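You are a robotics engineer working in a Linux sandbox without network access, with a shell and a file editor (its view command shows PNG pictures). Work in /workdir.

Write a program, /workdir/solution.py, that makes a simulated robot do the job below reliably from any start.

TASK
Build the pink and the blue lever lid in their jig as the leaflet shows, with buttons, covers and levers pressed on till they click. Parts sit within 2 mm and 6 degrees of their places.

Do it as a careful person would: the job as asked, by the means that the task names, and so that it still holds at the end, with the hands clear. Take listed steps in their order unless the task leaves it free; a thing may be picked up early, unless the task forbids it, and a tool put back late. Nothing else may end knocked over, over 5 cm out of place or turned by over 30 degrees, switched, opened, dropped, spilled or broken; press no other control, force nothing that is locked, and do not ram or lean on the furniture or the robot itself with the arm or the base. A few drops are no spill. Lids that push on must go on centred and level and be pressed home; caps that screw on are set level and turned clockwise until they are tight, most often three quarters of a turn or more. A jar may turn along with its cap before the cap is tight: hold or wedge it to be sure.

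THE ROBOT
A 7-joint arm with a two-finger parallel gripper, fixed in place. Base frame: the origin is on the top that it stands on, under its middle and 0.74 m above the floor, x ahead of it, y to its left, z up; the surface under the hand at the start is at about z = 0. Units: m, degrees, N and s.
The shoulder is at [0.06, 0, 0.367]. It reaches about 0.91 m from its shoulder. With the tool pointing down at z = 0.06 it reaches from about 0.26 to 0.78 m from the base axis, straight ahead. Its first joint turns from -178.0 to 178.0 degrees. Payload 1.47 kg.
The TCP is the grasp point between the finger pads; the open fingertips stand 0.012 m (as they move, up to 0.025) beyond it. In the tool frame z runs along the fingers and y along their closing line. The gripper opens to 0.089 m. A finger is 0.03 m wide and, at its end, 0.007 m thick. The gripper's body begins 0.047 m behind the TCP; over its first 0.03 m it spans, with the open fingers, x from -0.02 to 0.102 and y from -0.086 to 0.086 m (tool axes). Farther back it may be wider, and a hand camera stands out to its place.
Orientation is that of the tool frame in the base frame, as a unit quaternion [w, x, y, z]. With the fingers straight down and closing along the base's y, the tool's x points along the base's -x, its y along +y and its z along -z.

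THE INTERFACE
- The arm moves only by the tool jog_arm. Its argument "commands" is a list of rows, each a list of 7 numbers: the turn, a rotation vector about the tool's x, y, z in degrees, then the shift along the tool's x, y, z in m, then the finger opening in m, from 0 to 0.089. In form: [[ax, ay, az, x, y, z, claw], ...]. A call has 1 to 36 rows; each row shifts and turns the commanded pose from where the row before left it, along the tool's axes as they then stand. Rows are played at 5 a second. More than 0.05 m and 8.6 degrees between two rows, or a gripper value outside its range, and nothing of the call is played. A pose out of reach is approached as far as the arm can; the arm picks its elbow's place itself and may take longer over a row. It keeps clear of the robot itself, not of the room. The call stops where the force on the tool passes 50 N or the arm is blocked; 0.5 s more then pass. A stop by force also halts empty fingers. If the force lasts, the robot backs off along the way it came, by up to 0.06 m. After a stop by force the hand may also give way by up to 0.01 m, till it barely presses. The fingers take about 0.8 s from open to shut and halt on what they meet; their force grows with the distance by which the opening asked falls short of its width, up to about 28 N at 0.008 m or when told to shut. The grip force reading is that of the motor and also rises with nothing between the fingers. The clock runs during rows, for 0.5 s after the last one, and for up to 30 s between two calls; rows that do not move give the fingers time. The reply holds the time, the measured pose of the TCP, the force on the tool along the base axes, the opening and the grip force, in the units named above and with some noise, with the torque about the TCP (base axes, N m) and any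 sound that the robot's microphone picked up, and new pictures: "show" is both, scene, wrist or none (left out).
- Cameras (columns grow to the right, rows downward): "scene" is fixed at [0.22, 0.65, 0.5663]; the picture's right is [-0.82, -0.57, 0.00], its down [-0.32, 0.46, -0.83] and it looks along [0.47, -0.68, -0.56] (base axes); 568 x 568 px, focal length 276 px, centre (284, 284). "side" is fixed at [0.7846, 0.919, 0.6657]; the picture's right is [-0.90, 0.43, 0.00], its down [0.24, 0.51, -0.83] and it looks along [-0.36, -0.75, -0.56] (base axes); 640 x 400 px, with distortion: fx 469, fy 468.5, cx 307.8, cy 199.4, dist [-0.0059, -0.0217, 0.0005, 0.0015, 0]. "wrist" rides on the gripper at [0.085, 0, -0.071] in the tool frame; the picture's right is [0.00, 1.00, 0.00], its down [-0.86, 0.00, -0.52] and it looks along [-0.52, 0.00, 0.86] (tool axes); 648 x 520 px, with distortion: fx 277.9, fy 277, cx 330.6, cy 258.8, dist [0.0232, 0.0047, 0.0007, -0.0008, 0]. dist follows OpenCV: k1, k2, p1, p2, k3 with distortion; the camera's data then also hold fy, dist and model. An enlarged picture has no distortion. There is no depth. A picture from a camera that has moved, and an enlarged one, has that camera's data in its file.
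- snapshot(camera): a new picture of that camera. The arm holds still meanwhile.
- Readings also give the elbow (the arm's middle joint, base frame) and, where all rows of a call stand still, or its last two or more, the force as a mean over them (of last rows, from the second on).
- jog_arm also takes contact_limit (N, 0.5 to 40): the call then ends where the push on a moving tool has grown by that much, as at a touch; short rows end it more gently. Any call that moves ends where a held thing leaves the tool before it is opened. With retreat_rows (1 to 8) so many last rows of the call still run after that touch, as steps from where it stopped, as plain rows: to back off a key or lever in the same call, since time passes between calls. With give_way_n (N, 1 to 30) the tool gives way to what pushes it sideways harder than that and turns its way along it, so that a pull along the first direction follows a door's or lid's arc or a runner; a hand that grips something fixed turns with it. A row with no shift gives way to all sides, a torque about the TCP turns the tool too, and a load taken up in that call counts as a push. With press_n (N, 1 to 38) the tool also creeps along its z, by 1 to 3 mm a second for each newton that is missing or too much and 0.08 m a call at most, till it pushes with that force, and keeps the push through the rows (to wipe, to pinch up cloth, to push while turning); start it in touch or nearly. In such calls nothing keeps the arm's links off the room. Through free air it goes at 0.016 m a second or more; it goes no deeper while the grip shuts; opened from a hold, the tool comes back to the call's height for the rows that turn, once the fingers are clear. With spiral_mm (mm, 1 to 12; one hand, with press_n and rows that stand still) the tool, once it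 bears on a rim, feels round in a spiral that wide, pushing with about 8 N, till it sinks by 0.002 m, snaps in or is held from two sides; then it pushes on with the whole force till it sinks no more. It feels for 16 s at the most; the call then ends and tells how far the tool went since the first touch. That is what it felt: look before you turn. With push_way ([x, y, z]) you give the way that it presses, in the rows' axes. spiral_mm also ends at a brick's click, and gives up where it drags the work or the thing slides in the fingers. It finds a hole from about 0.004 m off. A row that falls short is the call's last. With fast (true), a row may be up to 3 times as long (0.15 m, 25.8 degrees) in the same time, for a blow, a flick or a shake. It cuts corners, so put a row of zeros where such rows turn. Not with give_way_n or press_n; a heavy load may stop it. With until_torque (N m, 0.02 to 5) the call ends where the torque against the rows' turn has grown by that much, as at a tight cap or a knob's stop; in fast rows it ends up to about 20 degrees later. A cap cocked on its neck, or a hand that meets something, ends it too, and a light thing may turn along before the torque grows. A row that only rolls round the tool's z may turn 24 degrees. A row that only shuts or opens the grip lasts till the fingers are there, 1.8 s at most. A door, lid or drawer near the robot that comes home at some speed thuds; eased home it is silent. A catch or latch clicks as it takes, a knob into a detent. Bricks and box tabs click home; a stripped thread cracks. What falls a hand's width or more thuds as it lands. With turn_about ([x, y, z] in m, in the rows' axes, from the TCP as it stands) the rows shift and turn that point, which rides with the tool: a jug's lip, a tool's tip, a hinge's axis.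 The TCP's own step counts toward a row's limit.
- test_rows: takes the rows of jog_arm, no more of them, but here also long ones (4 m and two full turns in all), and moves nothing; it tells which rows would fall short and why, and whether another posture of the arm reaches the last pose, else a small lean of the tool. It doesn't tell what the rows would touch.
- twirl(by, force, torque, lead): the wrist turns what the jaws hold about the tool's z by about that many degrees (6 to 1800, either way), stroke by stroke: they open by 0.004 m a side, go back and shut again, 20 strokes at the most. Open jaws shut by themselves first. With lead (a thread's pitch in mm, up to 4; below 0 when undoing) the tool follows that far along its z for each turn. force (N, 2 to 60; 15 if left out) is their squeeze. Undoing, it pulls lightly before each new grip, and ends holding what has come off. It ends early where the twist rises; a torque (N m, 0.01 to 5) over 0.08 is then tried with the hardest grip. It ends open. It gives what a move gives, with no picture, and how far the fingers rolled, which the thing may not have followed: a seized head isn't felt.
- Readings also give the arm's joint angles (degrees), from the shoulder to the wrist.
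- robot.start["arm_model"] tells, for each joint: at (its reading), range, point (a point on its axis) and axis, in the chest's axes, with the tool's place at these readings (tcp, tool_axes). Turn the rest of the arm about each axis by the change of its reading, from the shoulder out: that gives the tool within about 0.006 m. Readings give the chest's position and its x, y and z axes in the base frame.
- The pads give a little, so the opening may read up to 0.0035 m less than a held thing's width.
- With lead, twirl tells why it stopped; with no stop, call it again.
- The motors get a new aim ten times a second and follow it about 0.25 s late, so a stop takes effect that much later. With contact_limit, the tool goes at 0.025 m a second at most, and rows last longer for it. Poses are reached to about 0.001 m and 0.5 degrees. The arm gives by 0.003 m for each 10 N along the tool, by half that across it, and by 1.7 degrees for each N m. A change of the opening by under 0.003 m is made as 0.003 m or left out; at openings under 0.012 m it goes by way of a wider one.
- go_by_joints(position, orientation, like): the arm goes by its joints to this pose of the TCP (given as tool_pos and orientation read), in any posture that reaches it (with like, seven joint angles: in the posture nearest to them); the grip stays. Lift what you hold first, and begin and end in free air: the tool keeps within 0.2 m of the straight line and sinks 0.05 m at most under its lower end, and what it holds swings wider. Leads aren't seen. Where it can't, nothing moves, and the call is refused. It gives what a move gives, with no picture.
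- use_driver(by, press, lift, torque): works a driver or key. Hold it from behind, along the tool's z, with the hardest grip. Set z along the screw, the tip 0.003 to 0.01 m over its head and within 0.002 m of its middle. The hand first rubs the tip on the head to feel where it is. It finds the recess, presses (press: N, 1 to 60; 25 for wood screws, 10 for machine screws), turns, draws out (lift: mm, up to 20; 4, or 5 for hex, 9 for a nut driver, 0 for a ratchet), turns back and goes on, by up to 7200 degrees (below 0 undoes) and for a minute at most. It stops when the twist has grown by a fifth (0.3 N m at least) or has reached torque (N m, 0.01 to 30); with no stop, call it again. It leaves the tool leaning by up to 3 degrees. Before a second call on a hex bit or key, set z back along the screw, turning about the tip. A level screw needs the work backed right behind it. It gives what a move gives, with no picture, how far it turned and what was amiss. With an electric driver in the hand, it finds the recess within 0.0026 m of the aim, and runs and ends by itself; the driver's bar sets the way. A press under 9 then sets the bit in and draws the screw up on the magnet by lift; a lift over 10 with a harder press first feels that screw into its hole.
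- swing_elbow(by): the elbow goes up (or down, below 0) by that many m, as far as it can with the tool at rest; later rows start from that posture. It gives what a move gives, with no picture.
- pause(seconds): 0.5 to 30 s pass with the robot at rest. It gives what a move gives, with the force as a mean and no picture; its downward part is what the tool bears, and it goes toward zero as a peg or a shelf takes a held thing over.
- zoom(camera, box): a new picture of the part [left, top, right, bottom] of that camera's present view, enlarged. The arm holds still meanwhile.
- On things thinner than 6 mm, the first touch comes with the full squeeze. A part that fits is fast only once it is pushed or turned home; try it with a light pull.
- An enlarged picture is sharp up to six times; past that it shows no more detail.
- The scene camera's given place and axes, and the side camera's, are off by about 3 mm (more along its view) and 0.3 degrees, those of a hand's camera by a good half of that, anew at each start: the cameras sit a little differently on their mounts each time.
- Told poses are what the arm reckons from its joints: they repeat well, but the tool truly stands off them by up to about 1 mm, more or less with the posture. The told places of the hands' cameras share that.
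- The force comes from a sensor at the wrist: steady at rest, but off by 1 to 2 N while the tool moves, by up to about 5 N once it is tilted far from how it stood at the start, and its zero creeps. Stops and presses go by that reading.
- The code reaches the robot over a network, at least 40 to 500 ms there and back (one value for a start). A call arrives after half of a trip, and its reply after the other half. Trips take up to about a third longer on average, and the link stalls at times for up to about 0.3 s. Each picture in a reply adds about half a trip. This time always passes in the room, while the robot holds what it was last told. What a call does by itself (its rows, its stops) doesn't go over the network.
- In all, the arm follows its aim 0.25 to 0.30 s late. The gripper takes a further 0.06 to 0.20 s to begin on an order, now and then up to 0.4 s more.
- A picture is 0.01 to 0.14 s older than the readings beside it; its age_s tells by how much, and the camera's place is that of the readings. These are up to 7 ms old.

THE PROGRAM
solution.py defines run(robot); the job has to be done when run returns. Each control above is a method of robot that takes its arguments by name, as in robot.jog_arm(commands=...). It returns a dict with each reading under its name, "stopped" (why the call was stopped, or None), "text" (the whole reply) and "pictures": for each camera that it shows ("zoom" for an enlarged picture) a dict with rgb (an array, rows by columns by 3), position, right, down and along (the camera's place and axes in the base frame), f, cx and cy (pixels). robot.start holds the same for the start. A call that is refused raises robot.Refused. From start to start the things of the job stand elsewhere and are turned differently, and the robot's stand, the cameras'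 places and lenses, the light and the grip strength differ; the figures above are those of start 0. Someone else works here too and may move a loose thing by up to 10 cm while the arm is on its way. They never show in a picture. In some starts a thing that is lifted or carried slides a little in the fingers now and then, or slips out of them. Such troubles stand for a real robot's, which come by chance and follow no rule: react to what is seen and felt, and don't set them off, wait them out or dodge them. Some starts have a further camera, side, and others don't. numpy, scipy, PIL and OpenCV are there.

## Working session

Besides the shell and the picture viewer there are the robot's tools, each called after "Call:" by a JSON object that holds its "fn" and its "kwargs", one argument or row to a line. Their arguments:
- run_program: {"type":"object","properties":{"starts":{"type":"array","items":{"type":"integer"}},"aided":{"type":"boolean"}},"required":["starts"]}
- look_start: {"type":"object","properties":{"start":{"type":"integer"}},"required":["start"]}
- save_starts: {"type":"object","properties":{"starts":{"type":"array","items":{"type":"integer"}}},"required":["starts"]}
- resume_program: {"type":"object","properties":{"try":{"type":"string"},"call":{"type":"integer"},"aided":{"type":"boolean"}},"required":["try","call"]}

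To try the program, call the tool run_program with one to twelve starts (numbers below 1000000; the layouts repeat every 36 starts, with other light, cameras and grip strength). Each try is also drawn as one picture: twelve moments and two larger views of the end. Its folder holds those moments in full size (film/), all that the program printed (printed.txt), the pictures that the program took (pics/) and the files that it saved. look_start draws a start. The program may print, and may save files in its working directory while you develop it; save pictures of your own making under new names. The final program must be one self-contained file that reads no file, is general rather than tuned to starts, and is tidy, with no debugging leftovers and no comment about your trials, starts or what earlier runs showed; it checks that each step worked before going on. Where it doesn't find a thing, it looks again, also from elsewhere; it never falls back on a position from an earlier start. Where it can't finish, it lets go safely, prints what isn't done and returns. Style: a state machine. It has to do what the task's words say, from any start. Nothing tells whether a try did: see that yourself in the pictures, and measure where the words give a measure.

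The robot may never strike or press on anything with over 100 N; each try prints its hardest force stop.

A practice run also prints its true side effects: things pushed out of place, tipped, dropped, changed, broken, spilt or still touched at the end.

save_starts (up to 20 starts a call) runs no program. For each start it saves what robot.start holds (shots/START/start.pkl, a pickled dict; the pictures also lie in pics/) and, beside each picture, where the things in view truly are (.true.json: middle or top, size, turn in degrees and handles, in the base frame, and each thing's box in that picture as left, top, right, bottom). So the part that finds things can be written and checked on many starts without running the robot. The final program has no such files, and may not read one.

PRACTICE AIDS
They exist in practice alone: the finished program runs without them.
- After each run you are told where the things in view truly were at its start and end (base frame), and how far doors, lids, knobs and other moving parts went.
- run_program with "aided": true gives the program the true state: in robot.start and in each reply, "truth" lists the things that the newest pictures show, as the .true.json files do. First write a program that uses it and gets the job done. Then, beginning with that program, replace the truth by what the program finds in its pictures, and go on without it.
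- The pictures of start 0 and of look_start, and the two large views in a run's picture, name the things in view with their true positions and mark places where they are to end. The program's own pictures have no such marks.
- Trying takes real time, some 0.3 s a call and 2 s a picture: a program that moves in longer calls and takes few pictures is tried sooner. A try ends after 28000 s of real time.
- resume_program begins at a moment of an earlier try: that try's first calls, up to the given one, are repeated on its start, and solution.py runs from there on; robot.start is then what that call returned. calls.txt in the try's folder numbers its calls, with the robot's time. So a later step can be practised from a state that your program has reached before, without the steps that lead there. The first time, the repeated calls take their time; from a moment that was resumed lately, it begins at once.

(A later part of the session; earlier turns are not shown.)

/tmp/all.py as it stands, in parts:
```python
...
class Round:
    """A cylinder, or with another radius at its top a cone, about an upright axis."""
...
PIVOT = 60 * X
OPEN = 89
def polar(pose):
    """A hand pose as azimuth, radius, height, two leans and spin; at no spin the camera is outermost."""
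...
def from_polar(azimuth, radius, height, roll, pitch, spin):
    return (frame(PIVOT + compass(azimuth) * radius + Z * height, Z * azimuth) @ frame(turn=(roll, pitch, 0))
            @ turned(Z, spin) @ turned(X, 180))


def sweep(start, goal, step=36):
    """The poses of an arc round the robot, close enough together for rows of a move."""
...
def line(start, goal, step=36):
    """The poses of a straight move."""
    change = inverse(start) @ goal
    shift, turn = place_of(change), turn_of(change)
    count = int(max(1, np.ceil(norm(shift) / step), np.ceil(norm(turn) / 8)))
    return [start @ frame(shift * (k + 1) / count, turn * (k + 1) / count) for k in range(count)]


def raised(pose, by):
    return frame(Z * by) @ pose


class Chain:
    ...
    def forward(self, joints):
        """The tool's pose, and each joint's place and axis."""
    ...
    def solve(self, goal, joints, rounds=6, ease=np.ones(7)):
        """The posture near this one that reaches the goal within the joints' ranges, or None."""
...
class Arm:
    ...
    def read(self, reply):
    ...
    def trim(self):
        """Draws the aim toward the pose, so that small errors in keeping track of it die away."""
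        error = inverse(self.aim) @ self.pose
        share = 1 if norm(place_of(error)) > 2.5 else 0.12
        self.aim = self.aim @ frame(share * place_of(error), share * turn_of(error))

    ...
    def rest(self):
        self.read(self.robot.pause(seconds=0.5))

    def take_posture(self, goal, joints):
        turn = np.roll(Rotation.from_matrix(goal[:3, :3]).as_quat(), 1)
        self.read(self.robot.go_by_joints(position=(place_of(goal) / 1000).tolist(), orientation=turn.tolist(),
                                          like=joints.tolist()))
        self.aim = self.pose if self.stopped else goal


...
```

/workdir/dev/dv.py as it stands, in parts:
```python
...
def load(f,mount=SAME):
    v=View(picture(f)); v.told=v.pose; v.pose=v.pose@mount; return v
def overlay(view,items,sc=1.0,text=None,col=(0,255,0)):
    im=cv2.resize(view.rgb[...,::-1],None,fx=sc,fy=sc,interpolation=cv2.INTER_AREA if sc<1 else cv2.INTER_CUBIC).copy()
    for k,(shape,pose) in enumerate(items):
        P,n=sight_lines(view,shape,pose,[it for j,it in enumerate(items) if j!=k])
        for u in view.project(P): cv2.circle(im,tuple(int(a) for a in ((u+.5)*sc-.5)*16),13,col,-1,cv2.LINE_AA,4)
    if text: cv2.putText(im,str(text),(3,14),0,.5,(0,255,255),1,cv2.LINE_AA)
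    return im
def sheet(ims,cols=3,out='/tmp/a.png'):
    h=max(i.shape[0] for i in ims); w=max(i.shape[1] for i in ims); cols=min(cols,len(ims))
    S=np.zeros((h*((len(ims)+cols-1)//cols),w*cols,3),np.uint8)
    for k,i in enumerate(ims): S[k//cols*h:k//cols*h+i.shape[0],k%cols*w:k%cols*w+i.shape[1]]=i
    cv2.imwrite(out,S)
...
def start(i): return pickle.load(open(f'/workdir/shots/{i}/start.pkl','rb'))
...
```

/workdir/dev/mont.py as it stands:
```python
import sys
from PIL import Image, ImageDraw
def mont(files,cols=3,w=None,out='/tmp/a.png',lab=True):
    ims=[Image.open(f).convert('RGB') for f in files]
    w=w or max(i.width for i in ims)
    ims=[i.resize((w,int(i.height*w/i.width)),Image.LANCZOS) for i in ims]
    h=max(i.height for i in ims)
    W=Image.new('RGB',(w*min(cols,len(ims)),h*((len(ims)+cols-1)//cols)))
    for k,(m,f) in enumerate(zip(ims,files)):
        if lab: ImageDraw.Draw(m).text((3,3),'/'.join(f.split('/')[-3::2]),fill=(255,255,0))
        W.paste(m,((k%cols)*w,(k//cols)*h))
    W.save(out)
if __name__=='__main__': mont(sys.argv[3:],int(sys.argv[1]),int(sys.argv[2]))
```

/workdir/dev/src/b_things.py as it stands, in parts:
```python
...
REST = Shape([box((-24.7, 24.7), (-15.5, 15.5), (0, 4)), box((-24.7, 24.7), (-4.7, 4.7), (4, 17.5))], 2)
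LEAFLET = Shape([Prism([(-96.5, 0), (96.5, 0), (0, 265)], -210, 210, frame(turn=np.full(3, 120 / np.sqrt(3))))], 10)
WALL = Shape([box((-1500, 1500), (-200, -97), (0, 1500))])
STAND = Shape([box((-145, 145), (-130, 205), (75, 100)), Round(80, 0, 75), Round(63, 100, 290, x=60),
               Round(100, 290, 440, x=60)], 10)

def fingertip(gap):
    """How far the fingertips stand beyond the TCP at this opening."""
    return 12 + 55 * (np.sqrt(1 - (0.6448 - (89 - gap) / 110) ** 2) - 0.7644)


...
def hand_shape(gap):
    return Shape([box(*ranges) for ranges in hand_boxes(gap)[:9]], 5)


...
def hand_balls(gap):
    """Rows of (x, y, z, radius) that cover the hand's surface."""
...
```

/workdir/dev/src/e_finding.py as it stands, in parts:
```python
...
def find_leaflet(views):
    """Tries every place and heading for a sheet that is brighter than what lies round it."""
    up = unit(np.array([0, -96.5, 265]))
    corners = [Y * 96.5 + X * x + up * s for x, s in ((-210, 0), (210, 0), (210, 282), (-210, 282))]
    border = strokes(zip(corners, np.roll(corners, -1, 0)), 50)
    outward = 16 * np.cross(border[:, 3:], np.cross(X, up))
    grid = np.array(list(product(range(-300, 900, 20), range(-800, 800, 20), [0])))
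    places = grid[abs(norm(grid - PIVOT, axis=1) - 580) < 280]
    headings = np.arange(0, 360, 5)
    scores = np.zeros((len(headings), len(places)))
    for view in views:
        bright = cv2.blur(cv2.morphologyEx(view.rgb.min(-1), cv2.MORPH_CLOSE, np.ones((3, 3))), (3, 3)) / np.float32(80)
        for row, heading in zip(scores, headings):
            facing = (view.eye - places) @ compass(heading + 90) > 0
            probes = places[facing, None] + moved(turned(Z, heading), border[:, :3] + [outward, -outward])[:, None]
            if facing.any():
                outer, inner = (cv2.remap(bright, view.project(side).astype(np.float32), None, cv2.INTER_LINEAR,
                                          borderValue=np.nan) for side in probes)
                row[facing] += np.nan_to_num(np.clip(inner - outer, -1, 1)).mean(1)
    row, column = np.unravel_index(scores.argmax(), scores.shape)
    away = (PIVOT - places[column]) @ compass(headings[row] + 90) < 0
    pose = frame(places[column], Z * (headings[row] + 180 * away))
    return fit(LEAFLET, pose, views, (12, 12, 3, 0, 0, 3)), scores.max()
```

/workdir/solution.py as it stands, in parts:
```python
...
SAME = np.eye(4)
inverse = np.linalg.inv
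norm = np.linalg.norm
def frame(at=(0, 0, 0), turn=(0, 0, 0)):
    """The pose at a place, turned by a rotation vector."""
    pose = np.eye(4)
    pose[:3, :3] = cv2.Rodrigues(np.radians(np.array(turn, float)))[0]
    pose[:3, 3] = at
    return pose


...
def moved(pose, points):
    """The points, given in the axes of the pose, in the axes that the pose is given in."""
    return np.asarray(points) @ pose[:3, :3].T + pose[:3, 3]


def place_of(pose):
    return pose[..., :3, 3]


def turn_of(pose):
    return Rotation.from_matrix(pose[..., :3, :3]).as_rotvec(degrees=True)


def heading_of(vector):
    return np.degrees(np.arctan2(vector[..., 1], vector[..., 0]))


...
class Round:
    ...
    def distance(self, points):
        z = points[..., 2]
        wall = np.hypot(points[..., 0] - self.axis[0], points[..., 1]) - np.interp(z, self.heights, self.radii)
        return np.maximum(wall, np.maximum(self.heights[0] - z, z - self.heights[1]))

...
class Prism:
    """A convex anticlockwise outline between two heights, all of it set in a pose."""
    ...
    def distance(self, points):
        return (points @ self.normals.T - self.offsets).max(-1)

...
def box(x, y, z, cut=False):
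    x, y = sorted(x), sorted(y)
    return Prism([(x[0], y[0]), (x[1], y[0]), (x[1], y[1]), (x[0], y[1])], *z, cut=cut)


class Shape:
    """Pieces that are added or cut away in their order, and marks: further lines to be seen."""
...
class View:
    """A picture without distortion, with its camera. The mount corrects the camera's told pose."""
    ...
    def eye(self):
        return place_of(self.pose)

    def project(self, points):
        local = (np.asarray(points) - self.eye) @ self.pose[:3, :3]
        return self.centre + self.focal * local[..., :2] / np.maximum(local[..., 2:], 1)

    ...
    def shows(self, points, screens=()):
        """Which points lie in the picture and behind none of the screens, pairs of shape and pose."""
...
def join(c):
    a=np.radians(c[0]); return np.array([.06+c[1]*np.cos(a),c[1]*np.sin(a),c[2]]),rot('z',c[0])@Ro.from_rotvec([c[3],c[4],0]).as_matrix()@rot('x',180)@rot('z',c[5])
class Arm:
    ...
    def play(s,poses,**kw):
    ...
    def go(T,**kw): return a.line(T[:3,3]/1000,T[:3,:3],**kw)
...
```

```bash
cd /workdir/dev; python3 - <<'E'
s=open('src/b_things.py').read()
a=s.index("LEAFLET ="); b=s.index("WALL =")
s=s[:a]+"""LEAFLET = Shape([Prism([(-56, 264), (92, 0), (95, 0), (-54, 266)], -210, 210, frame(turn=np.full(3, 120 / np.sqrt(3)))),
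                 box((-210, 210), (-97, 93), (0, 2))], 10)
"""+s[b:]
s=s.replace("def fingertip(gap):",'''@dataclass(eq=False)
class Thing:
    """Something in the room, and the distance to keep from it."""
    name: str
    shape: Shape
    pose: np.ndarray
    margin: float = 1.5

    @property
    def middle(self):
        return moved(self.pose, self.shape.middle)

    @property
    def screen(self):
        return self.shape, self.pose


def fingertip(gap):''')
open('src/b_things.py','w').write(s)
s=open('src/e_finding.py').read()
s=s.replace("[0, -96.5, 265]","[0, -149, 266]").replace("Y * 96.5","Y * 95").replace("282","305").replace("(12, 12, 3, 0, 0, 3)), scores.max()","(12, 12, 0, 0, 0, 3))")
open('src/e_finding.py','w').write(s)
E
cat > src/f_moving.py <<'E'
# ------------------------------------------------------------------ moving

class Trouble(Exception):
    """A step did not go as it should."""


class Room:
    """The things that are known to be there."""

    def __init__(self):
        self.stand = Thing("stand", STAND, SAME, 4)
        self.things = [self.stand]

    def named(self, name):
        return [thing for thing in self.things if thing.name == name]

    def screens(self, *but):
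        return [thing.screen for thing in self.things if thing not in but and thing.name != "wall"]

    def clearance(self, balls, but=()):
        """How far the balls are from the table and the things, beyond the margins; 40 at most."""
        points, radii = balls[:, :3], balls[:, 3]
        least = min(40, (points[:, 2] - 2 * radii.clip(0, 4) - (radii - 4).clip(0)).min())
        for thing in self.things:
            if thing not in but:
                near = norm(points - thing.middle, axis=1) - radii < thing.shape.radius + thing.margin + least
                if near.any():
                    distances = thing.shape.distance(moved(inverse(thing.pose), points[near])) - radii[near]
                    least = min(least, distances.min() - thing.margin)
        return least


class Pilot:
    """Plans and makes the moves that keep clear of the room. A load is a shape and its pose in the hand."""
    CRUISE = 12
    TOP = 330

    def __init__(self, arm, room):
        self.arm, self.room = arm, room
        self.load = None

    def hand_clearance(self, pose, gap, load=None, but=()):
        balls = hand_balls(round(gap))
        if load:
            balls = np.vstack([balls, np.c_[moved(load[1], load[0].corners), np.zeros(len(load[0].corners))]])
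        return self.room.clearance(np.c_[moved(pose, balls[:, :3]), balls[:, 3]], but)

    def arm_clearance(self, joints):
        return self.room.clearance(self.arm.chain.balls(joints), [self.room.stand])

    def passable(self, legs, gap):
        """Whether the arm can follow the legs; toward their ends it may come closer than while cruising."""
        poses = [self.arm.aim, *(pose for leg in legs for pose in leg)]
        gone = np.r_[0, np.cumsum(norm(np.diff(place_of(np.array(poses)), axis=0), axis=1))]
        first, last = (self.hand_clearance(pose, gap, self.load) - 1 for pose in (poses[0], poses[-1]))
        needs = np.minimum(self.CRUISE, np.minimum(first + 0.1 * gone, last + 0.1 * (gone[-1] - gone)))
        if any(self.hand_clearance(pose, gap, self.load) < need for pose, need in zip(poses, needs)):
            return False
        joints = self.arm.joints
        need = min(0, self.arm_clearance(joints) - 3)
        for pose in poses[1:]:
            joints = self.arm.chain.solve(pose, joints)
            if joints is None or self.arm_clearance(joints) < need:
                return False
        return True

    def route(self, goal, gap):
        """The lowest way to the goal: up, round the robot and down again."""
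        ends = polar(self.arm.aim), polar(goal)
        level = max(ends[0][2], ends[1][2])
        heights = sorted({level, *(min(level + rise, max(level, self.TOP)) for rise in (30, 70, 130, 330))})
        for height, (near, far), upright in product(heights, ((0, 999), (280, 580), (280, 400)), (False, True)):
            turns = [from_polar(azimuth, np.clip(radius, near, far), height, *(np.array(lean) * (not upright)), spin)
                     for azimuth, radius, _, *lean, spin in ends]
            stops = [self.arm.aim, *turns, goal]
            pairs = [(a, b) for a, b in zip(stops, stops[1:]) if not np.allclose(a, b, atol=1e-4)]
            if self.passable([sweep(a, b, 18) for a, b in pairs], gap):
                return [sweep(a, b) for a, b in pairs]
        return None

    def travel(self, goal, claw=None):
        """Goes to the goal; the fingers take the opening on the way."""
        gap = self.arm.gap if claw is None else max(self.arm.gap, claw)
        legs = self.route(goal, gap)
        if legs is None:
            raise Trouble("no free way for the arm")
        for leg in legs:
            if not self.arm.play(leg, claw):
                raise Trouble(f"the arm was stopped: {self.arm.stopped}")
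        self.arm.trim()
        self.right_elbow()

    def right_elbow(self):
        """Brings an elbow that has wandered back up, where there is room for that."""
        arm = self.arm
        joints = arm.chain.plain(arm.aim)
        if joints is not None and abs(joints - arm.joints).max() > 20 and place_of(arm.aim)[2] > 85:
            between = [arm.joints + (joints - arm.joints) * share for share in np.linspace(0, 1, 7)]
            if all(self.hand_clearance(arm.chain.forward(posture)[0], arm.gap, self.load) > self.CRUISE
                   for posture in between):
                arm.take_posture(arm.aim, joints)


class Eye:
    """The hand's camera."""
    WIDE = (168, 20, 492, 280)

    def __init__(self, robot, arm):
        self.robot, self.arm = robot, arm
        self.plain = View(robot.start["pictures"]["wrist"])
        self.mount = inverse(arm.pose) @ self.plain.pose

    def preview(self, pose):
        """The plain view's geometry with the hand in this pose."""
        self.plain.pose = pose @ self.mount
        return self.plain

    def take(self, window):
        picture = self.robot.zoom(camera="wrist", box=[int(side) for side in window])["pictures"]["zoom"]
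        hand = hand_shape(round(self.arm.gap)), self.arm.pose
        view = View(picture, self.arm.pose @ self.mount, [hand])
        keep(view, self.arm)  #dbg
        return view

    def look(self, points):
        """A picture, taken at rest, that just holds the points."""
        self.arm.rest()
        plain = self.preview(self.arm.pose)
        pixels = plain.project(points)
        size = plain.size * np.clip((np.ptp(pixels, axis=0) / plain.size).max(), 1 / 6, 0.98)
        corner = np.clip((pixels.min(0) + pixels.max(0) - size) / 2, 1, plain.size - size - 1)
        return self.take([*corner, *(corner + size)])
E
cat > dbg.py <<'E'
import pickle as _pk, time as _tm
_N=[0]; _T0=_tm.time(); np.set_printoptions(precision=1,suppress=True,linewidth=220)
def show(T): return np.r_[place_of(T),turn_of(T)].round(1)
def note(*a):
    with open('log.txt','a') as f: print(*a,file=f)
def trace(arm,r):
    note('   t%.1f'%r.get('time',0),polar(arm.pose).round(1),'J',arm.joints.round(0),'F',arm.force.round(1),'g%.1f'%arm.gap,r.get('heard',''),r['stopped'] or '', 'REACH' if 'reach' in r['text'] else '')
def keep(view,arm):
    _N[0]+=1; note('   view',_N[0])
    cv2.imwrite('v%03d.png'%_N[0],view.rgb[...,::-1])
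    _pk.dump(dict(f=view.focal,cx=view.centre[0]+.5,cy=view.centre[1]+.5,pose=view.pose,hand=arm.pose,gap=arm.gap),open('v%03d.pkl'%_N[0],'wb'))
E
cat > survey_main.py <<'E'
def run(robot):
    arm=Arm(robot); room=Room(); pilot=Pilot(arm,room); eye=Eye(robot,arm)
    f=find_leaflet([View(p) for p in robot.start['pictures'].values()])
    L=f.pose
    room.things+=[Thing('leaflet',LEAFLET,L,8),Thing('wall',WALL,L,10)]
    note('leaflet',show(L),f.support); _pk.dump(L,open('leaflet.pkl','wb'))
    if place_of(arm.aim)[2]<340: arm.go(raised(arm.aim,340-place_of(arm.aim)[2]))
    note('plain',arm.chain.plain(arm.aim))
    pilot.right_elbow()
    g=moved(L,np.array(list(product(range(-540,541,30),range(-70,560,30),[0]))))
    r=norm(g-PIVOT,axis=1)
    spots=g[(r<850)&(LEAFLET.distance(moved(inverse(L),g))>12)&(STAND.distance(g+Z*85)>5)]
    mid=heading_of(moved(L,(0,300,0))-PIVOT)
    cands=[]
    for az,rad,spin in product(mid+np.arange(-100,61,10),(260,360,460,560,650),(0,-80,80,-155,155)):
        P=from_polar(az,rad,305,0,0,spin)
        if pilot.hand_clearance(P,OPEN)<12 or moved(inverse(L),place_of(P))[0]<-520: continue
        v=eye.preview(P); u=v.project(spots)
        ok=((u>np.array(eye.WIDE[:2])+12)&(u<np.array(eye.WIDE[2:])-12)).all(1)
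        ok[ok]=v.shows(spots[ok]+Z*4,room.screens())
        cands.append((P,ok))
    note(len(cands),'cands',_tm.time()-_T0)
    left=np.ones(len(spots),bool); chosen=[]
    while cands and len(chosen)<12:
        k=int(np.argmax([(ok&left).sum() for P,ok in cands])); P,ok=cands.pop(k)
        if (ok&left).sum()<3: break
        if arm.chain.plain(P) is None: continue
        left&=~ok; chosen.append(P)
    chosen.sort(key=lambda P:(polar(P)[5].round(),polar(P)[0]))
    for P in chosen:
        note('to',polar(P),arm.chain.plain(P))
        try: pilot.travel(P,OPEN)
        except Trouble as e: print(e); note(e); continue
        arm.rest(); eye.take(eye.WIDE)
    print(len(chosen),'views; left',left.sum(),'of',len(spots),'%.0f s'%(_tm.time()-_T0))
E
cat > build.py <<'E'
import sys,glob
parts=[open(f).read() for f in sorted(glob.glob('/workdir/dev/src/*.py'))]
src='\n\n'.join(p.rstrip('\n')+'\n' for p in parts)
if sys.argv[1:]==['final']:
    src=''.join(l for l in src.splitlines(True) if not l.rstrip().endswith('#dbg'))
else:
    src+='\n'+open('/workdir/dev/dbg.py').read()+''.join('\n'+open(f).read() for f in sys.argv[1:])
compile(src,'solution.py','exec'); open('/workdir/solution.py','w').write(src)
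E
python3 build.py survey_main.py
```

```text
(no output)
```

Call:
{"fn": "run_program", "kwargs": {
  "starts": [1,10]
}}

```text
start 1: the program ran to its end; ended at 58 s after 37 calls; force stops 0; side effects: none; picture: runs/015_start1/film.png
truly, at the start (base frame, m): lid valve middle [0.403, 0.577, 0.023], turned 159.0 degrees; valve seal middle [0.423, 0.427, 0.006], turned 51.0 degrees; lid stopper middle [0.341, 0.461, 0.012], turned -25.0 degrees; valve spring middle [0.442, 0.711, 0.008], turned -91.0 degrees; lid valve middle [0.34, 0.203, 0.023], turned 123.0 degrees; valve seal middle [0.347, 0.012, 0.006], turned -146.0 degrees; lid stopper middle [0.43, 0.247, 0.012], turned 110.0 degrees; valve spring middle [0.412, 0.328, 0.008], turned -145.0 degrees; valve button middle [0.32, 0.601, 0.006], turned -166.0 degrees; lid cover middle [0.142, 0.633, 0.014], turned 80.0 degrees; lid lever middle [0.238, 0.539, 0.005], turned 115.0 degrees; valve button middle [0.556, -0.01, 0.006], turned 136.0 degrees; lid cover middle [0.254, 0.075, 0.014], turned 21.0 degrees; lid lever middle [0.444, 0.035, 0.008], turned -83.0 degrees; leaflet middle [0.578, 0.398, 0.133], turned -90.0 degrees
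truly, at the end (base frame, m): lid valve middle [0.403, 0.577, 0.023], turned 159.0 degrees; valve seal middle [0.423, 0.427, 0.006], turned 51.0 degrees; lid stopper middle [0.341, 0.461, 0.012], turned -25.0 degrees; valve spring middle [0.442, 0.711, 0.008], turned -91.0 degrees; lid valve middle [0.34, 0.203, 0.023], turned 123.0 degrees; valve seal middle [0.347, 0.012, 0.006], turned -146.0 degrees; lid stopper middle [0.43, 0.247, 0.012], turned 110.0 degrees; valve spring middle [0.412, 0.328, 0.008], turned -145.0 degrees; valve button middle [0.32, 0.601, 0.006], turned -166.0 degrees; lid cover middle [0.142, 0.633, 0.014], turned 80.0 degrees; lid lever middle [0.238, 0.539, 0.005], turned 115.0 degrees; valve button middle [0.556, -0.01, 0.006], turned 136.0 degrees; lid cover middle [0.254, 0.075, 0.014], turned 21.0 degrees; lid lever middle [0.444, 0.035, 0.008], turned -83.0 degrees
9 views; left 4 of 516 39 s

start 10: the program crashed; ended at 43 s after 16 calls; force stops 0; side effects: none; picture: runs/015_start10/film.png
truly, at the start (base frame, m): lid valve middle [0.515, 0.377, 0.023], turned -57.0 degrees; valve seal middle [0.426, 0.246, 0.006], turned -69.0 degrees; lid stopper middle [0.364, 0.454, 0.012], turned 151.0 degrees; valve spring middle [0.573, 0.357, 0.008], turned 161.0 degrees; lid valve middle [0.263, -0.182, 0.023], turned 19.0 degrees; valve seal middle [0.382, 0.045, 0.006], turned -163.0 degrees; lid stopper middle [0.353, 0.124, 0.012], turned -6.0 degrees; valve spring middle [0.162, 0.012, 0.008], turned -156.0 degrees; valve button middle [0.503, 0.282, 0.006], turned 57.0 degrees; lid cover middle [0.732, 0.321, 0.014], turned 89.0 degrees; lid lever middle [0.598, 0.481, 0.005], turned 14.0 degrees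; lid cover middle [0.274, 0.009, 0.014], turned 42.0 degrees; lid lever middle [0.226, -0.07, 0.018], turned -45.0 degrees; leaflet middle [0.561, 0.023, 0.133], turned -134.0 degrees
truly, at the end (base frame, m): lid valve middle [0.515, 0.377, 0.023], turned -57.0 degrees; valve seal middle [0.426, 0.246, 0.006], turned -69.0 degrees; lid stopper middle [0.364, 0.454, 0.012], turned 151.0 degrees; valve spring middle [0.573, 0.357, 0.008], turned 161.0 degrees; lid valve middle [0.263, -0.182, 0.023], turned 19.0 degrees; valve seal middle [0.382, 0.045, 0.006], turned -163.0 degrees; lid stopper middle [0.353, 0.124, 0.012], turned -6.0 degrees; valve spring middle [0.162, 0.012, 0.008], turned -156.0 degrees; valve button middle [0.503, 0.282, 0.006], turned 57.0 degrees; lid cover middle [0.732, 0.321, 0.014], turned 89.0 degrees; lid lever middle [0.598, 0.481, 0.005], turned 14.0 degrees; valve button middle [0.086, -0.141, 0.006], turned 170.0 degrees; lid cover middle [0.274, 0.009, 0.014], turned 42.0 degrees; lid lever middle [0.226, -0.07, 0.018], turned -45.0 degrees; leaflet middle [0.561, 0.023, 0.133], turned -134.0 degrees
the arm was stopped: stopped in row 18: the arm was blocked; the commanded pose is now the measured one
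Traceback (most recent call last):
  File "solution.py", line 803, in run
    try: pilot.travel(P,OPEN)
         ~~~~~~~~~~~~^^^^^^^^
  File "solution.py", line 717, in travel
    self.right_elbow()
    ~~~~~~~~~~~~~~~~^^
  File "solution.py", line 727, in right_elbow
    arm.take_posture(arm.aim, joints)
    ~~~~~~~~~~~~~~~~^^^^^^^^^^^^^^^^^
  File "solution.py", line 595, in take_posture
    self.read(self.robot.go_by_joints(position=(place_of(goal) / 1000).tolist(), orientation=turn.tolist(),
              ~~~~~~~~~~~~~~~~~~~~~~~^^^^^^^^^^^^^^^^^^^^^^^^^^^^^^^^^^^^^^^^^^^^^^^^^^^^^^^^^^^^^^^^^^^^^^
Refused: it found no way there; nothing moved
```

```bash
cd /workdir/runs; cat 015_start1/log.txt; cat 015_start10/log.txt; python3 ../dev/mont.py 5 400 015_start1/v*.png
```

```text
   t0.0 [ 64.9 406.2 342.4  -0.   -0.  115.1] J [  57.  -13.    7.  128.    2.   65. -116.] F [0. 0. 0.] g88.7   
leaflet [581.4 398.1   0.    0.    0.   89.9] 0.46410615510815084
plain [  64.9  -12.6   -0.   127.7   -0.    64.9 -115.1]
315 cands 1.953768014907837
to [  60.9  360.   305.     0.     0.  -155. ] [ 61.  -19.8   0.  140.5   0.   59.2 155. ]
   t9.6 [  60.9  360.1  342.9   -0.1   -0.1 -155.1] J [ 17. -29.  38. 135.  18.  69. 139.] F [ 0.2 -0.4  0. ] g88.7   
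   t10.5 [  61.   359.8  305.2   -0.1    0.1 -154.9] J [ 16. -26.  41. 140.  19.  62. 139.] F [ 0.1 -0.1  0.1] g88.7   
   t12.1 [  60.9  359.8  304.5    0.1    0.1 -154.8] J [ 58. -20.   3. 141.   1.  59. 154.] F [ 0.  -0.1  0. ] g88.7   
   t13.2 [  60.9  359.7  304.8    0.1    0.1 -154.8] J [ 58. -20.   3. 141.   1.  59. 154.] F [ 0.  -0.2  0.1] g88.7   
   view 1
to [ 50.9 650.  305.   -0.    0.  -80. ] [51.  38.4  0.  66.4  0.  75.3 80. ]
   t15.9 [ 50.9 649.4 304.4  -0.1  -0.2 -79.9] J [49. 38.  2. 67. -2. 75. 81.] F [ 0.  -0.2 -0.7] g88.7   
   t16.7 [ 50.9 649.6 305.   -0.1  -0.2 -80. ] J [49. 38.  2. 67. -2. 75. 81.] F [ 0.2 -0.2 -0.2] g88.7   
   t17.7 [ 50.9 649.5 305.   -0.1  -0.2 -80. ] J [49. 38.  2. 67. -2. 75. 81.] F [ 0.2 -0.2 -0.2] g88.7   
   view 2
to [ 80.9 650.  305.   -0.    0.  -80. ] [81.  38.4  0.  66.3  0.  75.3 80. ]
   t20.4 [ 81.  649.5 304.5  -0.2   0.1 -79.8] J [73. 39. 12. 66. -8. 76. 84.] F [ 0.4 -0.7  0.3] g88.7   
   t21.5 [ 81.  649.6 304.7   0.   -0.  -79.9] J [73. 39. 12. 66. -8. 76. 84.] F [ 0.2 -0.3 -0.1] g88.7   
   view 3
to [  0.9 460.  305.   -0.   -0.    0. ] [  1.   -0.6  -0.  121.3  -0.   59.3   0. ]
   t22.4 [ 81.  649.6 304.7   0.   -0.  -79.9] J [73. 39. 12. 66. -8. 76. 84.] F [ 0.1 -0.2  0. ] g88.7   
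   t28.2 [  0.9 459.2 305.    0.1  -0.1   0.2] J [ 12.  -1. -12. 122.  -0.  59.  -0.] F [ 0.4  0.  -0.5] g88.7   
   t29.3 [  1.  459.6 305.   -0.   -0.1   0.2] J [ 12.  -1. -12. 121.  -0.  59.   0.] F [ 0.3 -0.1 -0.1] g88.7   
   view 4
to [-19.1 260.  305.   -0.   -0.   80. ] [-19.1 -43.   -0.  156.4  -0.   66.5 -80. ]
   t31.6 [-19.1 259.  304.7   0.1  -0.1  80.5] J [  9. -48. -25. 156. -19.  70. -62.] F [-0.1  0.1  0.3] g88.7   
   t32.9 [-19.  259.5 304.8  -0.2  -0.   80.2] J [-19. -43.   0. 156.  -0.  66. -80.] F [ 0.2 -0.2 -0.2] g88.7   
   t34.0 [-19.  259.5 305.   -0.1   0.1  80.2] J [-19. -43.   0. 156.  -0.  67. -80.] F [ 0.1 -0.1 -0.1] g88.7   
   view 5
to [ 60.9 650.  305.   -0.   -0.   80. ] [ 60.9  38.3  -0.   66.5  -0.   75.2 -80. ]
   t34.9 [-19.  259.5 305.   -0.1   0.1  80.2] J [-19. -43.   0. 156.  -0.  67. -80.] F [ 0.1 -0.1 -0.1] g88.7   
   t41.1 [ 60.9 650.2 305.1  -0.1  -0.   80.1] J [ 42.  42.  31.  66. -21.  77. -70.] F [ 0.6 -0.2  0. ] g88.7   
   t42.5 [ 60.9 650.1 305.1   0.1   0.   80.2] J [ 60.  38.   2.  66.  -1.  75. -80.] F [ 0.4 -0.5 -0.2] g88.7   
   t43.5 [ 60.9 650.  305.   -0.    0.1  80.2] J [ 60.  38.   2.  66.  -1.  75. -80.] F [ 0.4 -0.4 -0.2] g88.7   
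   view 6
to [ 70.9 560.  305.   -0.   -0.   80. ] [ 70.9  18.2  -0.   97.3  -0.   64.6 -80. ]
   t45.2 [ 70.9 559.8 305.3   0.   -0.2  80. ] J [ 64.  18.   8.  98.  -3.  64. -78.] F [ 0.  -0.2  0.2] g88.7   
   t46.0 [ 70.9 560.3 305.4   0.   -0.1  80. ] J [ 64.  18.   8.  97.  -3.  65. -78.] F [ 0.3 -0.3 -0.2] g88.7   
   t47.0 [ 70.9 560.3 305.4   0.   -0.1  80. ] J [ 64.  18.   8.  97.  -3.  65. -78.] F [ 0.3 -0.3 -0.2] g88.7   
   view 7
to [ 80.9 650.  305.   -0.   -0.   80. ] [ 80.9  38.3  -0.   66.4  -0.   75.2 -80. ]
   t48.8 [ 81.  649.8 305.   -0.   -0.1  79.9] J [ 74.  39.  12.  66.  -8.  75. -76.] F [ 0.1 -0.5 -0.1] g88.7   
   t49.6 [ 81.  649.8 304.9  -0.   -0.1  79.9] J [ 74.  39.  12.  66.  -8.  75. -76.] F [ 0.2 -0.2 -0. ] g88.7   
   t50.6 [ 81.  649.8 304.8  -0.   -0.1  79.9] J [ 74.  39.  12.  66.  -8.  75. -76.] F [ 0.2 -0.3 -0. ] g88.7   
   view 8
to [ 20.9 260.  305.    0.   -0.  155. ] [  20.9  -42.9   -0.   156.4    0.    66.5 -155. ]
   t51.6 [ 81.  649.8 304.8  -0.   -0.1  79.9] J [ 74.  39.  12.  66.  -8.  75. -76.] F [ 0.2 -0.3 -0.1] g88.7   
   t56.6 [ 20.9 259.4 304.2   0.2  -0.1 154.7] J [  36.  -44.  -14.  156.  -10.   67. -145.] F [ 0.  -0.2 -0.1] g88.7   
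   t57.6 [ 21.  259.9 304.4   0.1  -0.  154.7] J [  36.  -44.  -14.  156.  -10.   67. -145.] F [ 0.1 -0.2 -0.1] g88.7   
   view 9
   t0.0 [ 39.  485.9 305.3  -0.   -0.  141. ] J [  30.    4.    9.  116.   -1.   60. -140.] F [0. 0. 0.] g88.8   
leaflet [563.   20.9   0.    0.    0.   45.7] 0.605957316988483
   t2.8 [ 38.9 485.8 339.9  -0.1  -0.1 141.1] J [  30.    3.    9.  112.   -0.   66. -141.] F [ 0.   0.1 -0.2] g88.8   
plain [  38.9    2.6   -0.   111.7   -0.    65.6 -141. ]
289 cands 4.048938512802124
to [  48.6  650.   305.     0.     0.  -155. ] [ 48.7  38.4   0.   66.4   0.   75.2 155. ]
   t11.8 [  48.7  649.5  339.8    0.1   -0.  -154.8] J [ 59.  40. -18.  60.  12.  82. 149.] F [-0.2 -0.1 -0.3] g88.8   
   t13.7 [  48.7  650.5  305.5    0.1   -0.  -154.7] J [ 60.  40. -18.  66.  12.  76. 149.] F [-0.1 -0.1 -0.1] g88.8   
   t15.1 [  48.7  650.5  305.5    0.1   -0.  -154.7] J [ 60.  40. -18.  66.  12.  76. 149.] F [-0.2 -0.1 -0.3] g88.8   
   view 1
to [-61.4 260.  305.   -0.    0.  -80. ] [-61.4 -42.9   0.  156.4   0.   66.5  80. ]
   t18.2 [  48.6  399.6  305.7    0.1   -0.2 -154.5] J [ 67. -13. -18. 134.  -4.  59. 158.] F [-0.5 -0.3  0. ] g88.8   
   t23.4 [ -31.3  314.2  306.3    0.3   -0.1 -100.2] J [ 22. -44. -46. 146. -32.  71. 128.] F [-0.2  0.  -0.2] g88.8  stopped in row 18: the arm was blocked; the commanded pose is now the measured one 
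the arm was stopped: stopped in row 18: the arm was blocked; the commanded pose is now the measured one
to [ 18.6 650.  305.   -0.    0.  -80. ] [18.7 38.2  0.  66.6  0.  75.2 80. ]
   t27.4 [ 18.6 399.4 305.   -0.1   0.1 -79.9] J [ 69. -18. -47. 133. -15.  60.  92.] F [-0.2 -0.2  0. ] g88.8   
   t30.5 [ 18.7 649.3 303.7  -0.1   0.1 -80. ] J [ 44.  45. -43.  65.  29.  80.  66.] F [-0.3 -0.1 -0.4] g88.8   
   t33.2 [ 18.7 649.9 304.8  -0.   -0.2 -79.9] J [19. 38. -0. 67.  0. 75. 80.] F [ 0.  -0.4 -0.2] g88.8   
   t34.6 [ 18.7 649.9 304.9  -0.   -0.2 -79.9] J [19. 38. -0. 67.  0. 75. 80.] F [-0.1 -0.4 -0.2] g88.8   
   view 2
to [-41.4 260.  305.   -0.   -0.   -0. ] [-41.4 -43.   -0.  156.4  -0.   66.6  -0.1]
   t37.8 [ 18.6 399.6 304.1  -0.1  -0.2 -79.8] J [ 19. -12.  -0. 134.  -0.  58.  80.] F [-0.2 -0.3 -0.1] g88.8   
   t41.5 [-41.4 279.3 304.7  -0.    0.1   0.3] J [ -6. -44. -31. 153. -23.  69.  21.] F [-0.3  0.2 -0.1] g88.8   
   t42.6 [-41.4 259.7 304.4  -0.1  -0.    0.3] J [ -8. -49. -29. 156. -23.  71.  21.] F [-0.3 -0.2 -0.1] g88.8   
```

View /tmp/a.png

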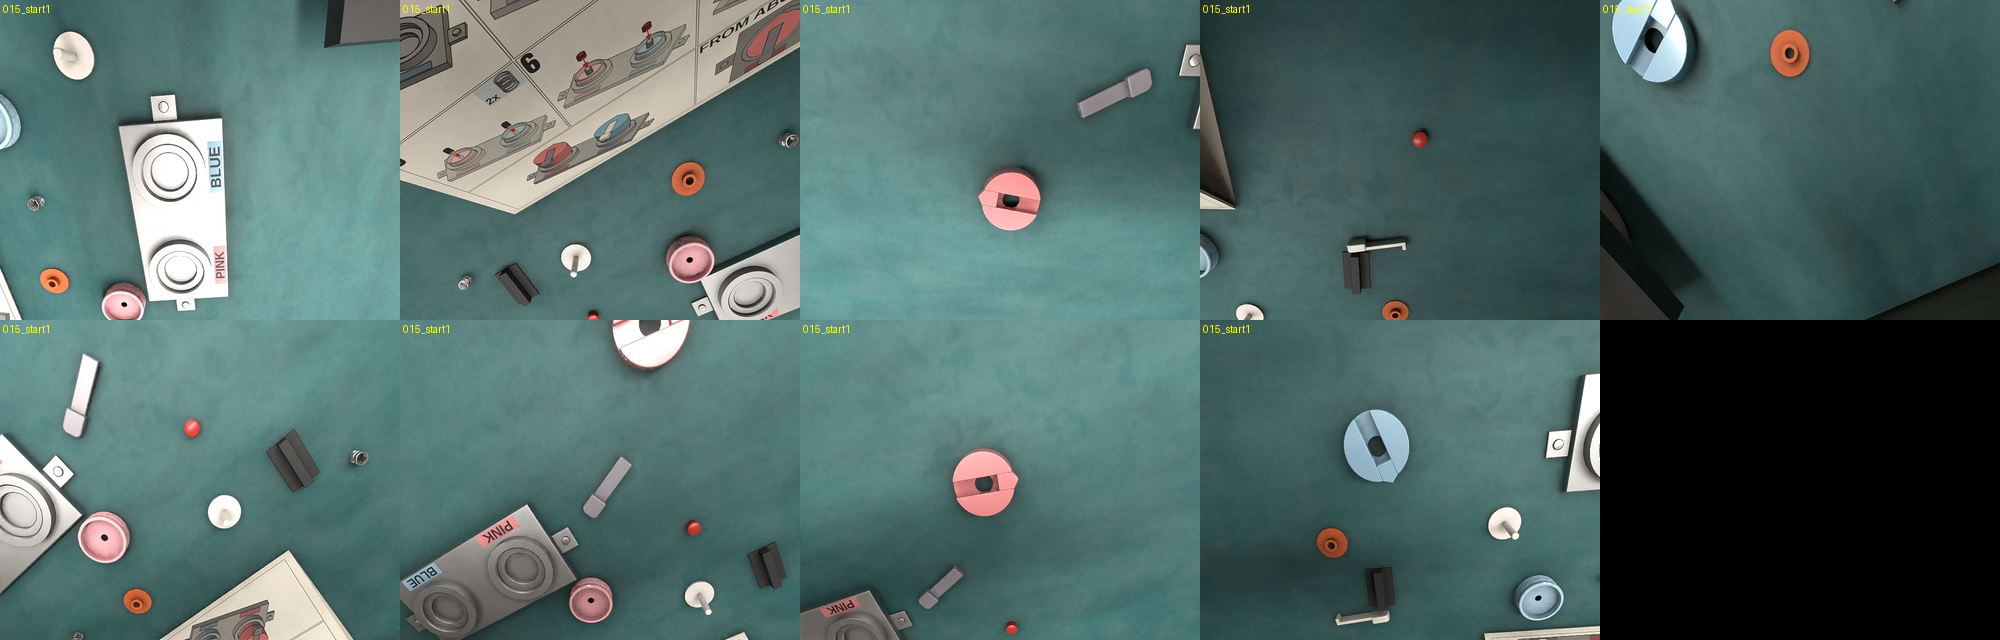

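View /workdir/runs/015_start10/film.png

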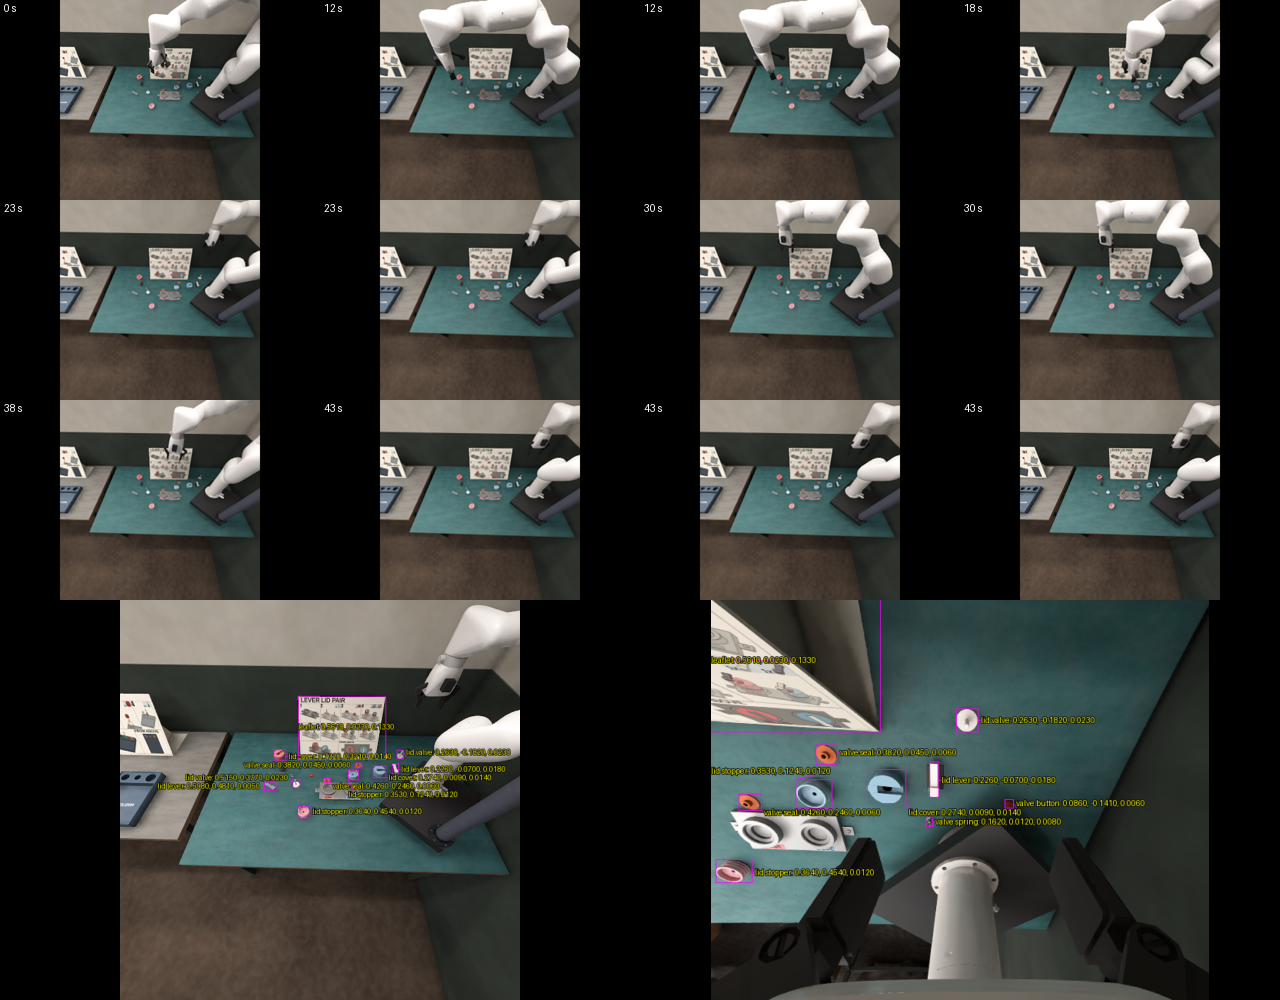

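```bash
cd /workdir/dev; cat > t3.py <<'E'
from dv import *
ims=[]; Ls={}
for i in range(18):
    s=start(i)
    vs=[View(p) for c,p in s['pictures'].items()]
    L=find_leaflet(vs).pose; Ls[i]=L
    v=View(s['pictures']['scene'])
    k=4
    u,w=np.meshgrid(np.arange(900,-1000,-k),np.arange(-300,900,k))
    P=moved(L,np.stack([u,w,0*u],-1))
    im=cv2.remap(v.rgb[...,::-1],v.project(P).astype(np.float32),None,cv2.INTER_LINEAR)
    im=cv2.convertScaleAbs(im,alpha=1.5)
    for a in range(-1000,901,100):
        cv2.line(im,((900-a)//k,0),((900-a)//k,8 if a%500 else 300),(0,255,255),1)
    c=moved(inverse(L),PIVOT); cv2.circle(im,(int((900-c[0])/k),int((c[1]+300)/k)),4,(0,0,255),-1)
    cv2.putText(im,f'{i} {c[:2].round()}',(3,290),0,.5,(0,255,255),1)
    ims.append(im)
pickle.dump(Ls,open('leaflets.pkl','wb'))
sheet(ims,4)
E
python3 t3.py
```

```text
(no output)
```

View /tmp/a.png

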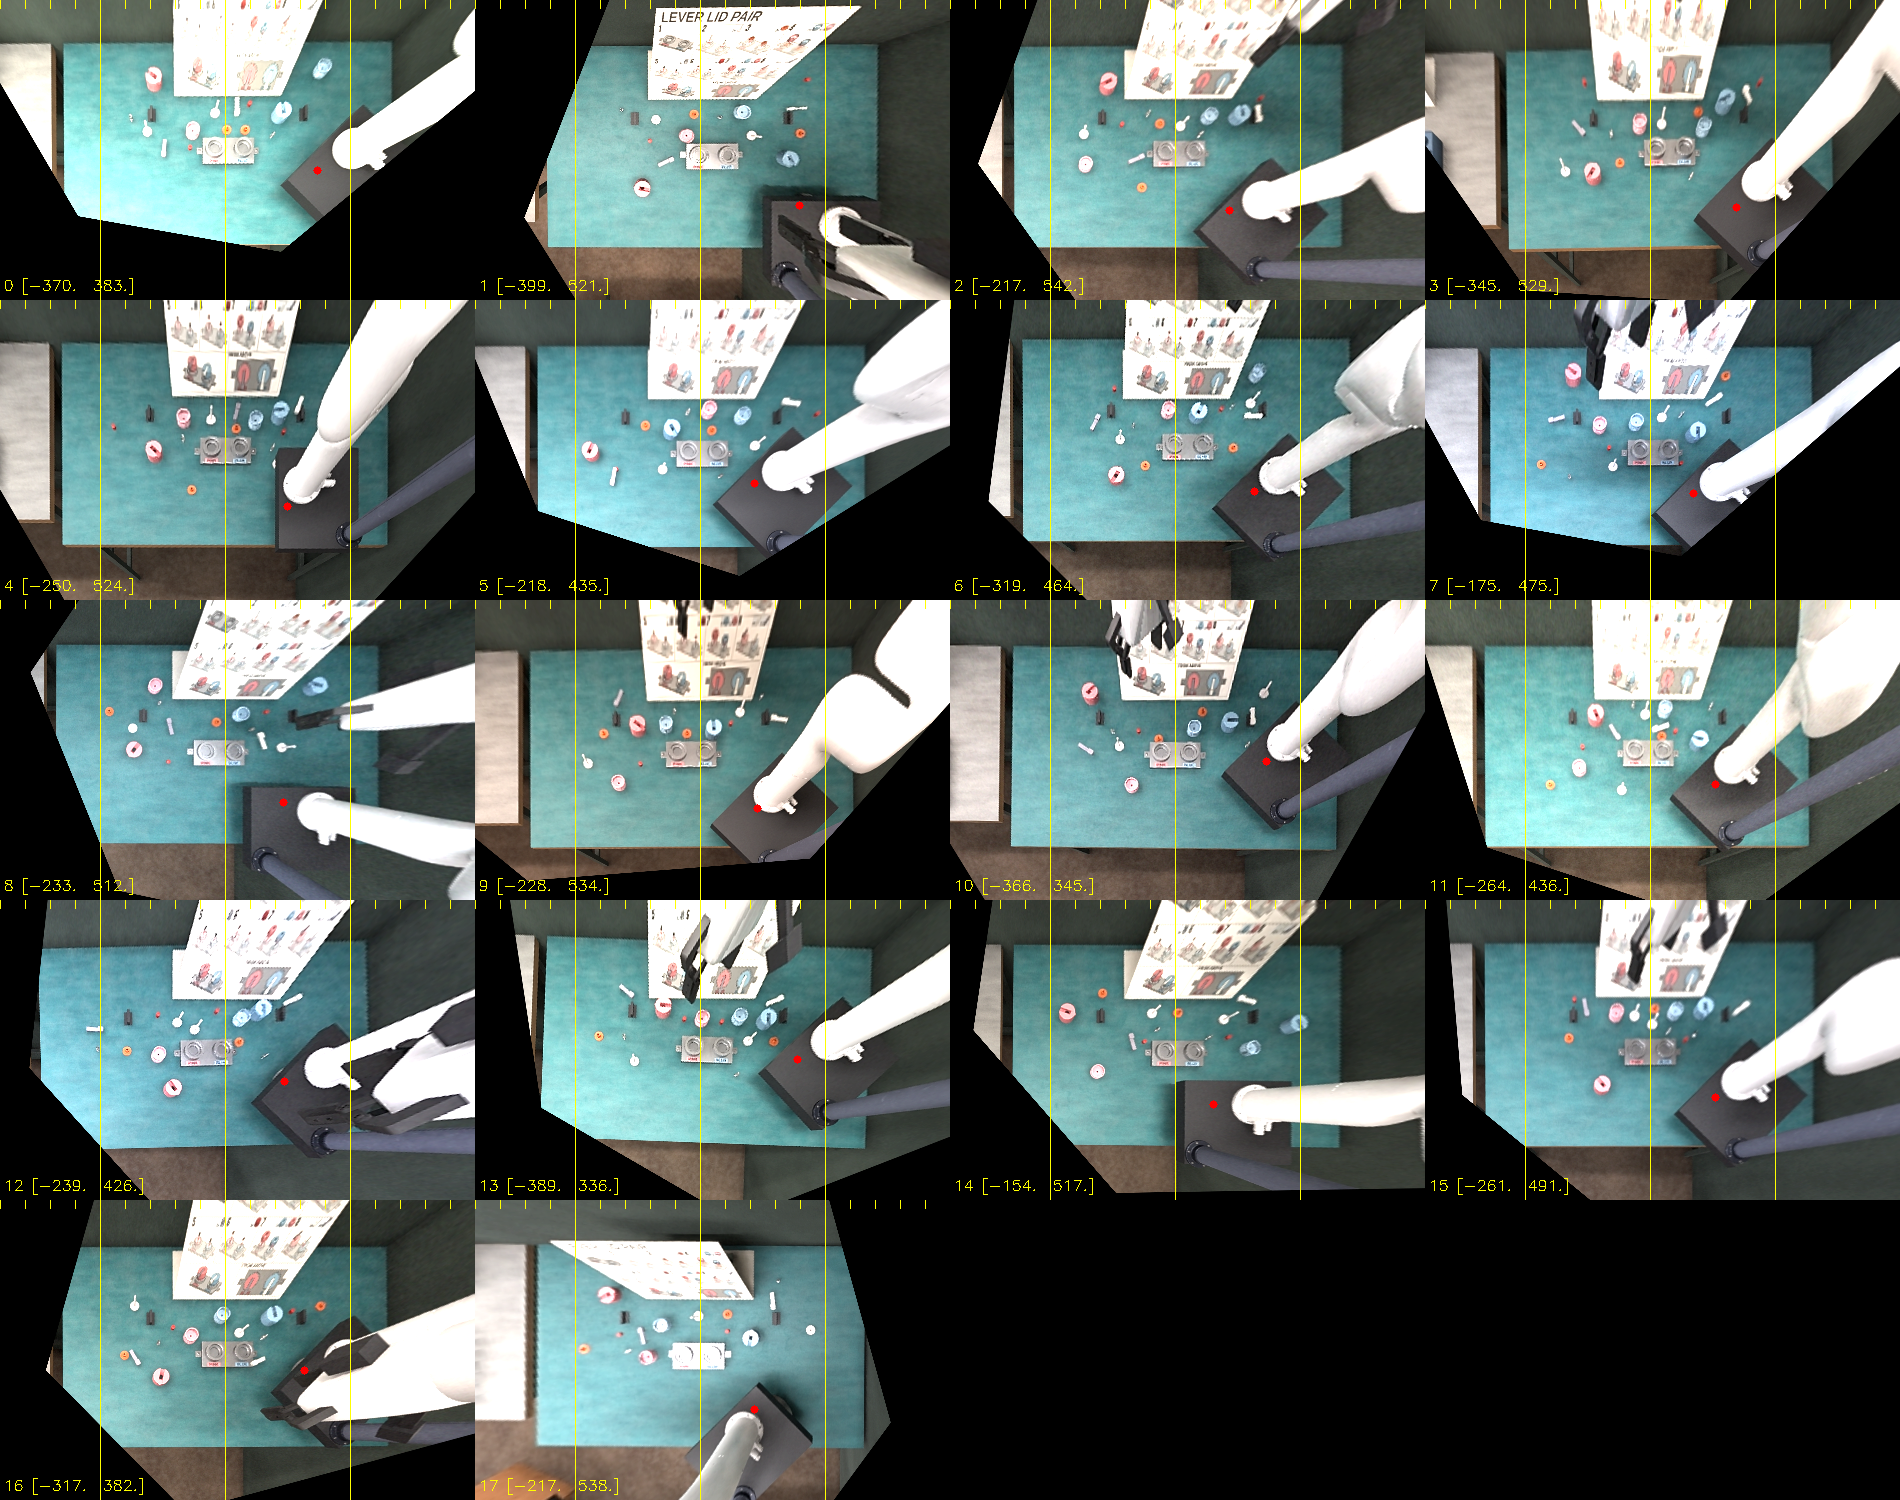

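```bash
cd /workdir/dev; cat > t4.py <<'E'
from dv import *
POLE=Shape([Round(27,100,900)],10)
ims=[]
for i in (1,2,4,6,8,10,14,15):
    s=start(i); v=View(s['pictures']['scene'])
    ims.append(overlay(v,[(POLE,frame((-110,170,0))),(STAND,SAME)],560/v.size[0],i))
sheet(ims,4)
E
python3 t4.py
```

```text
(no output)
```

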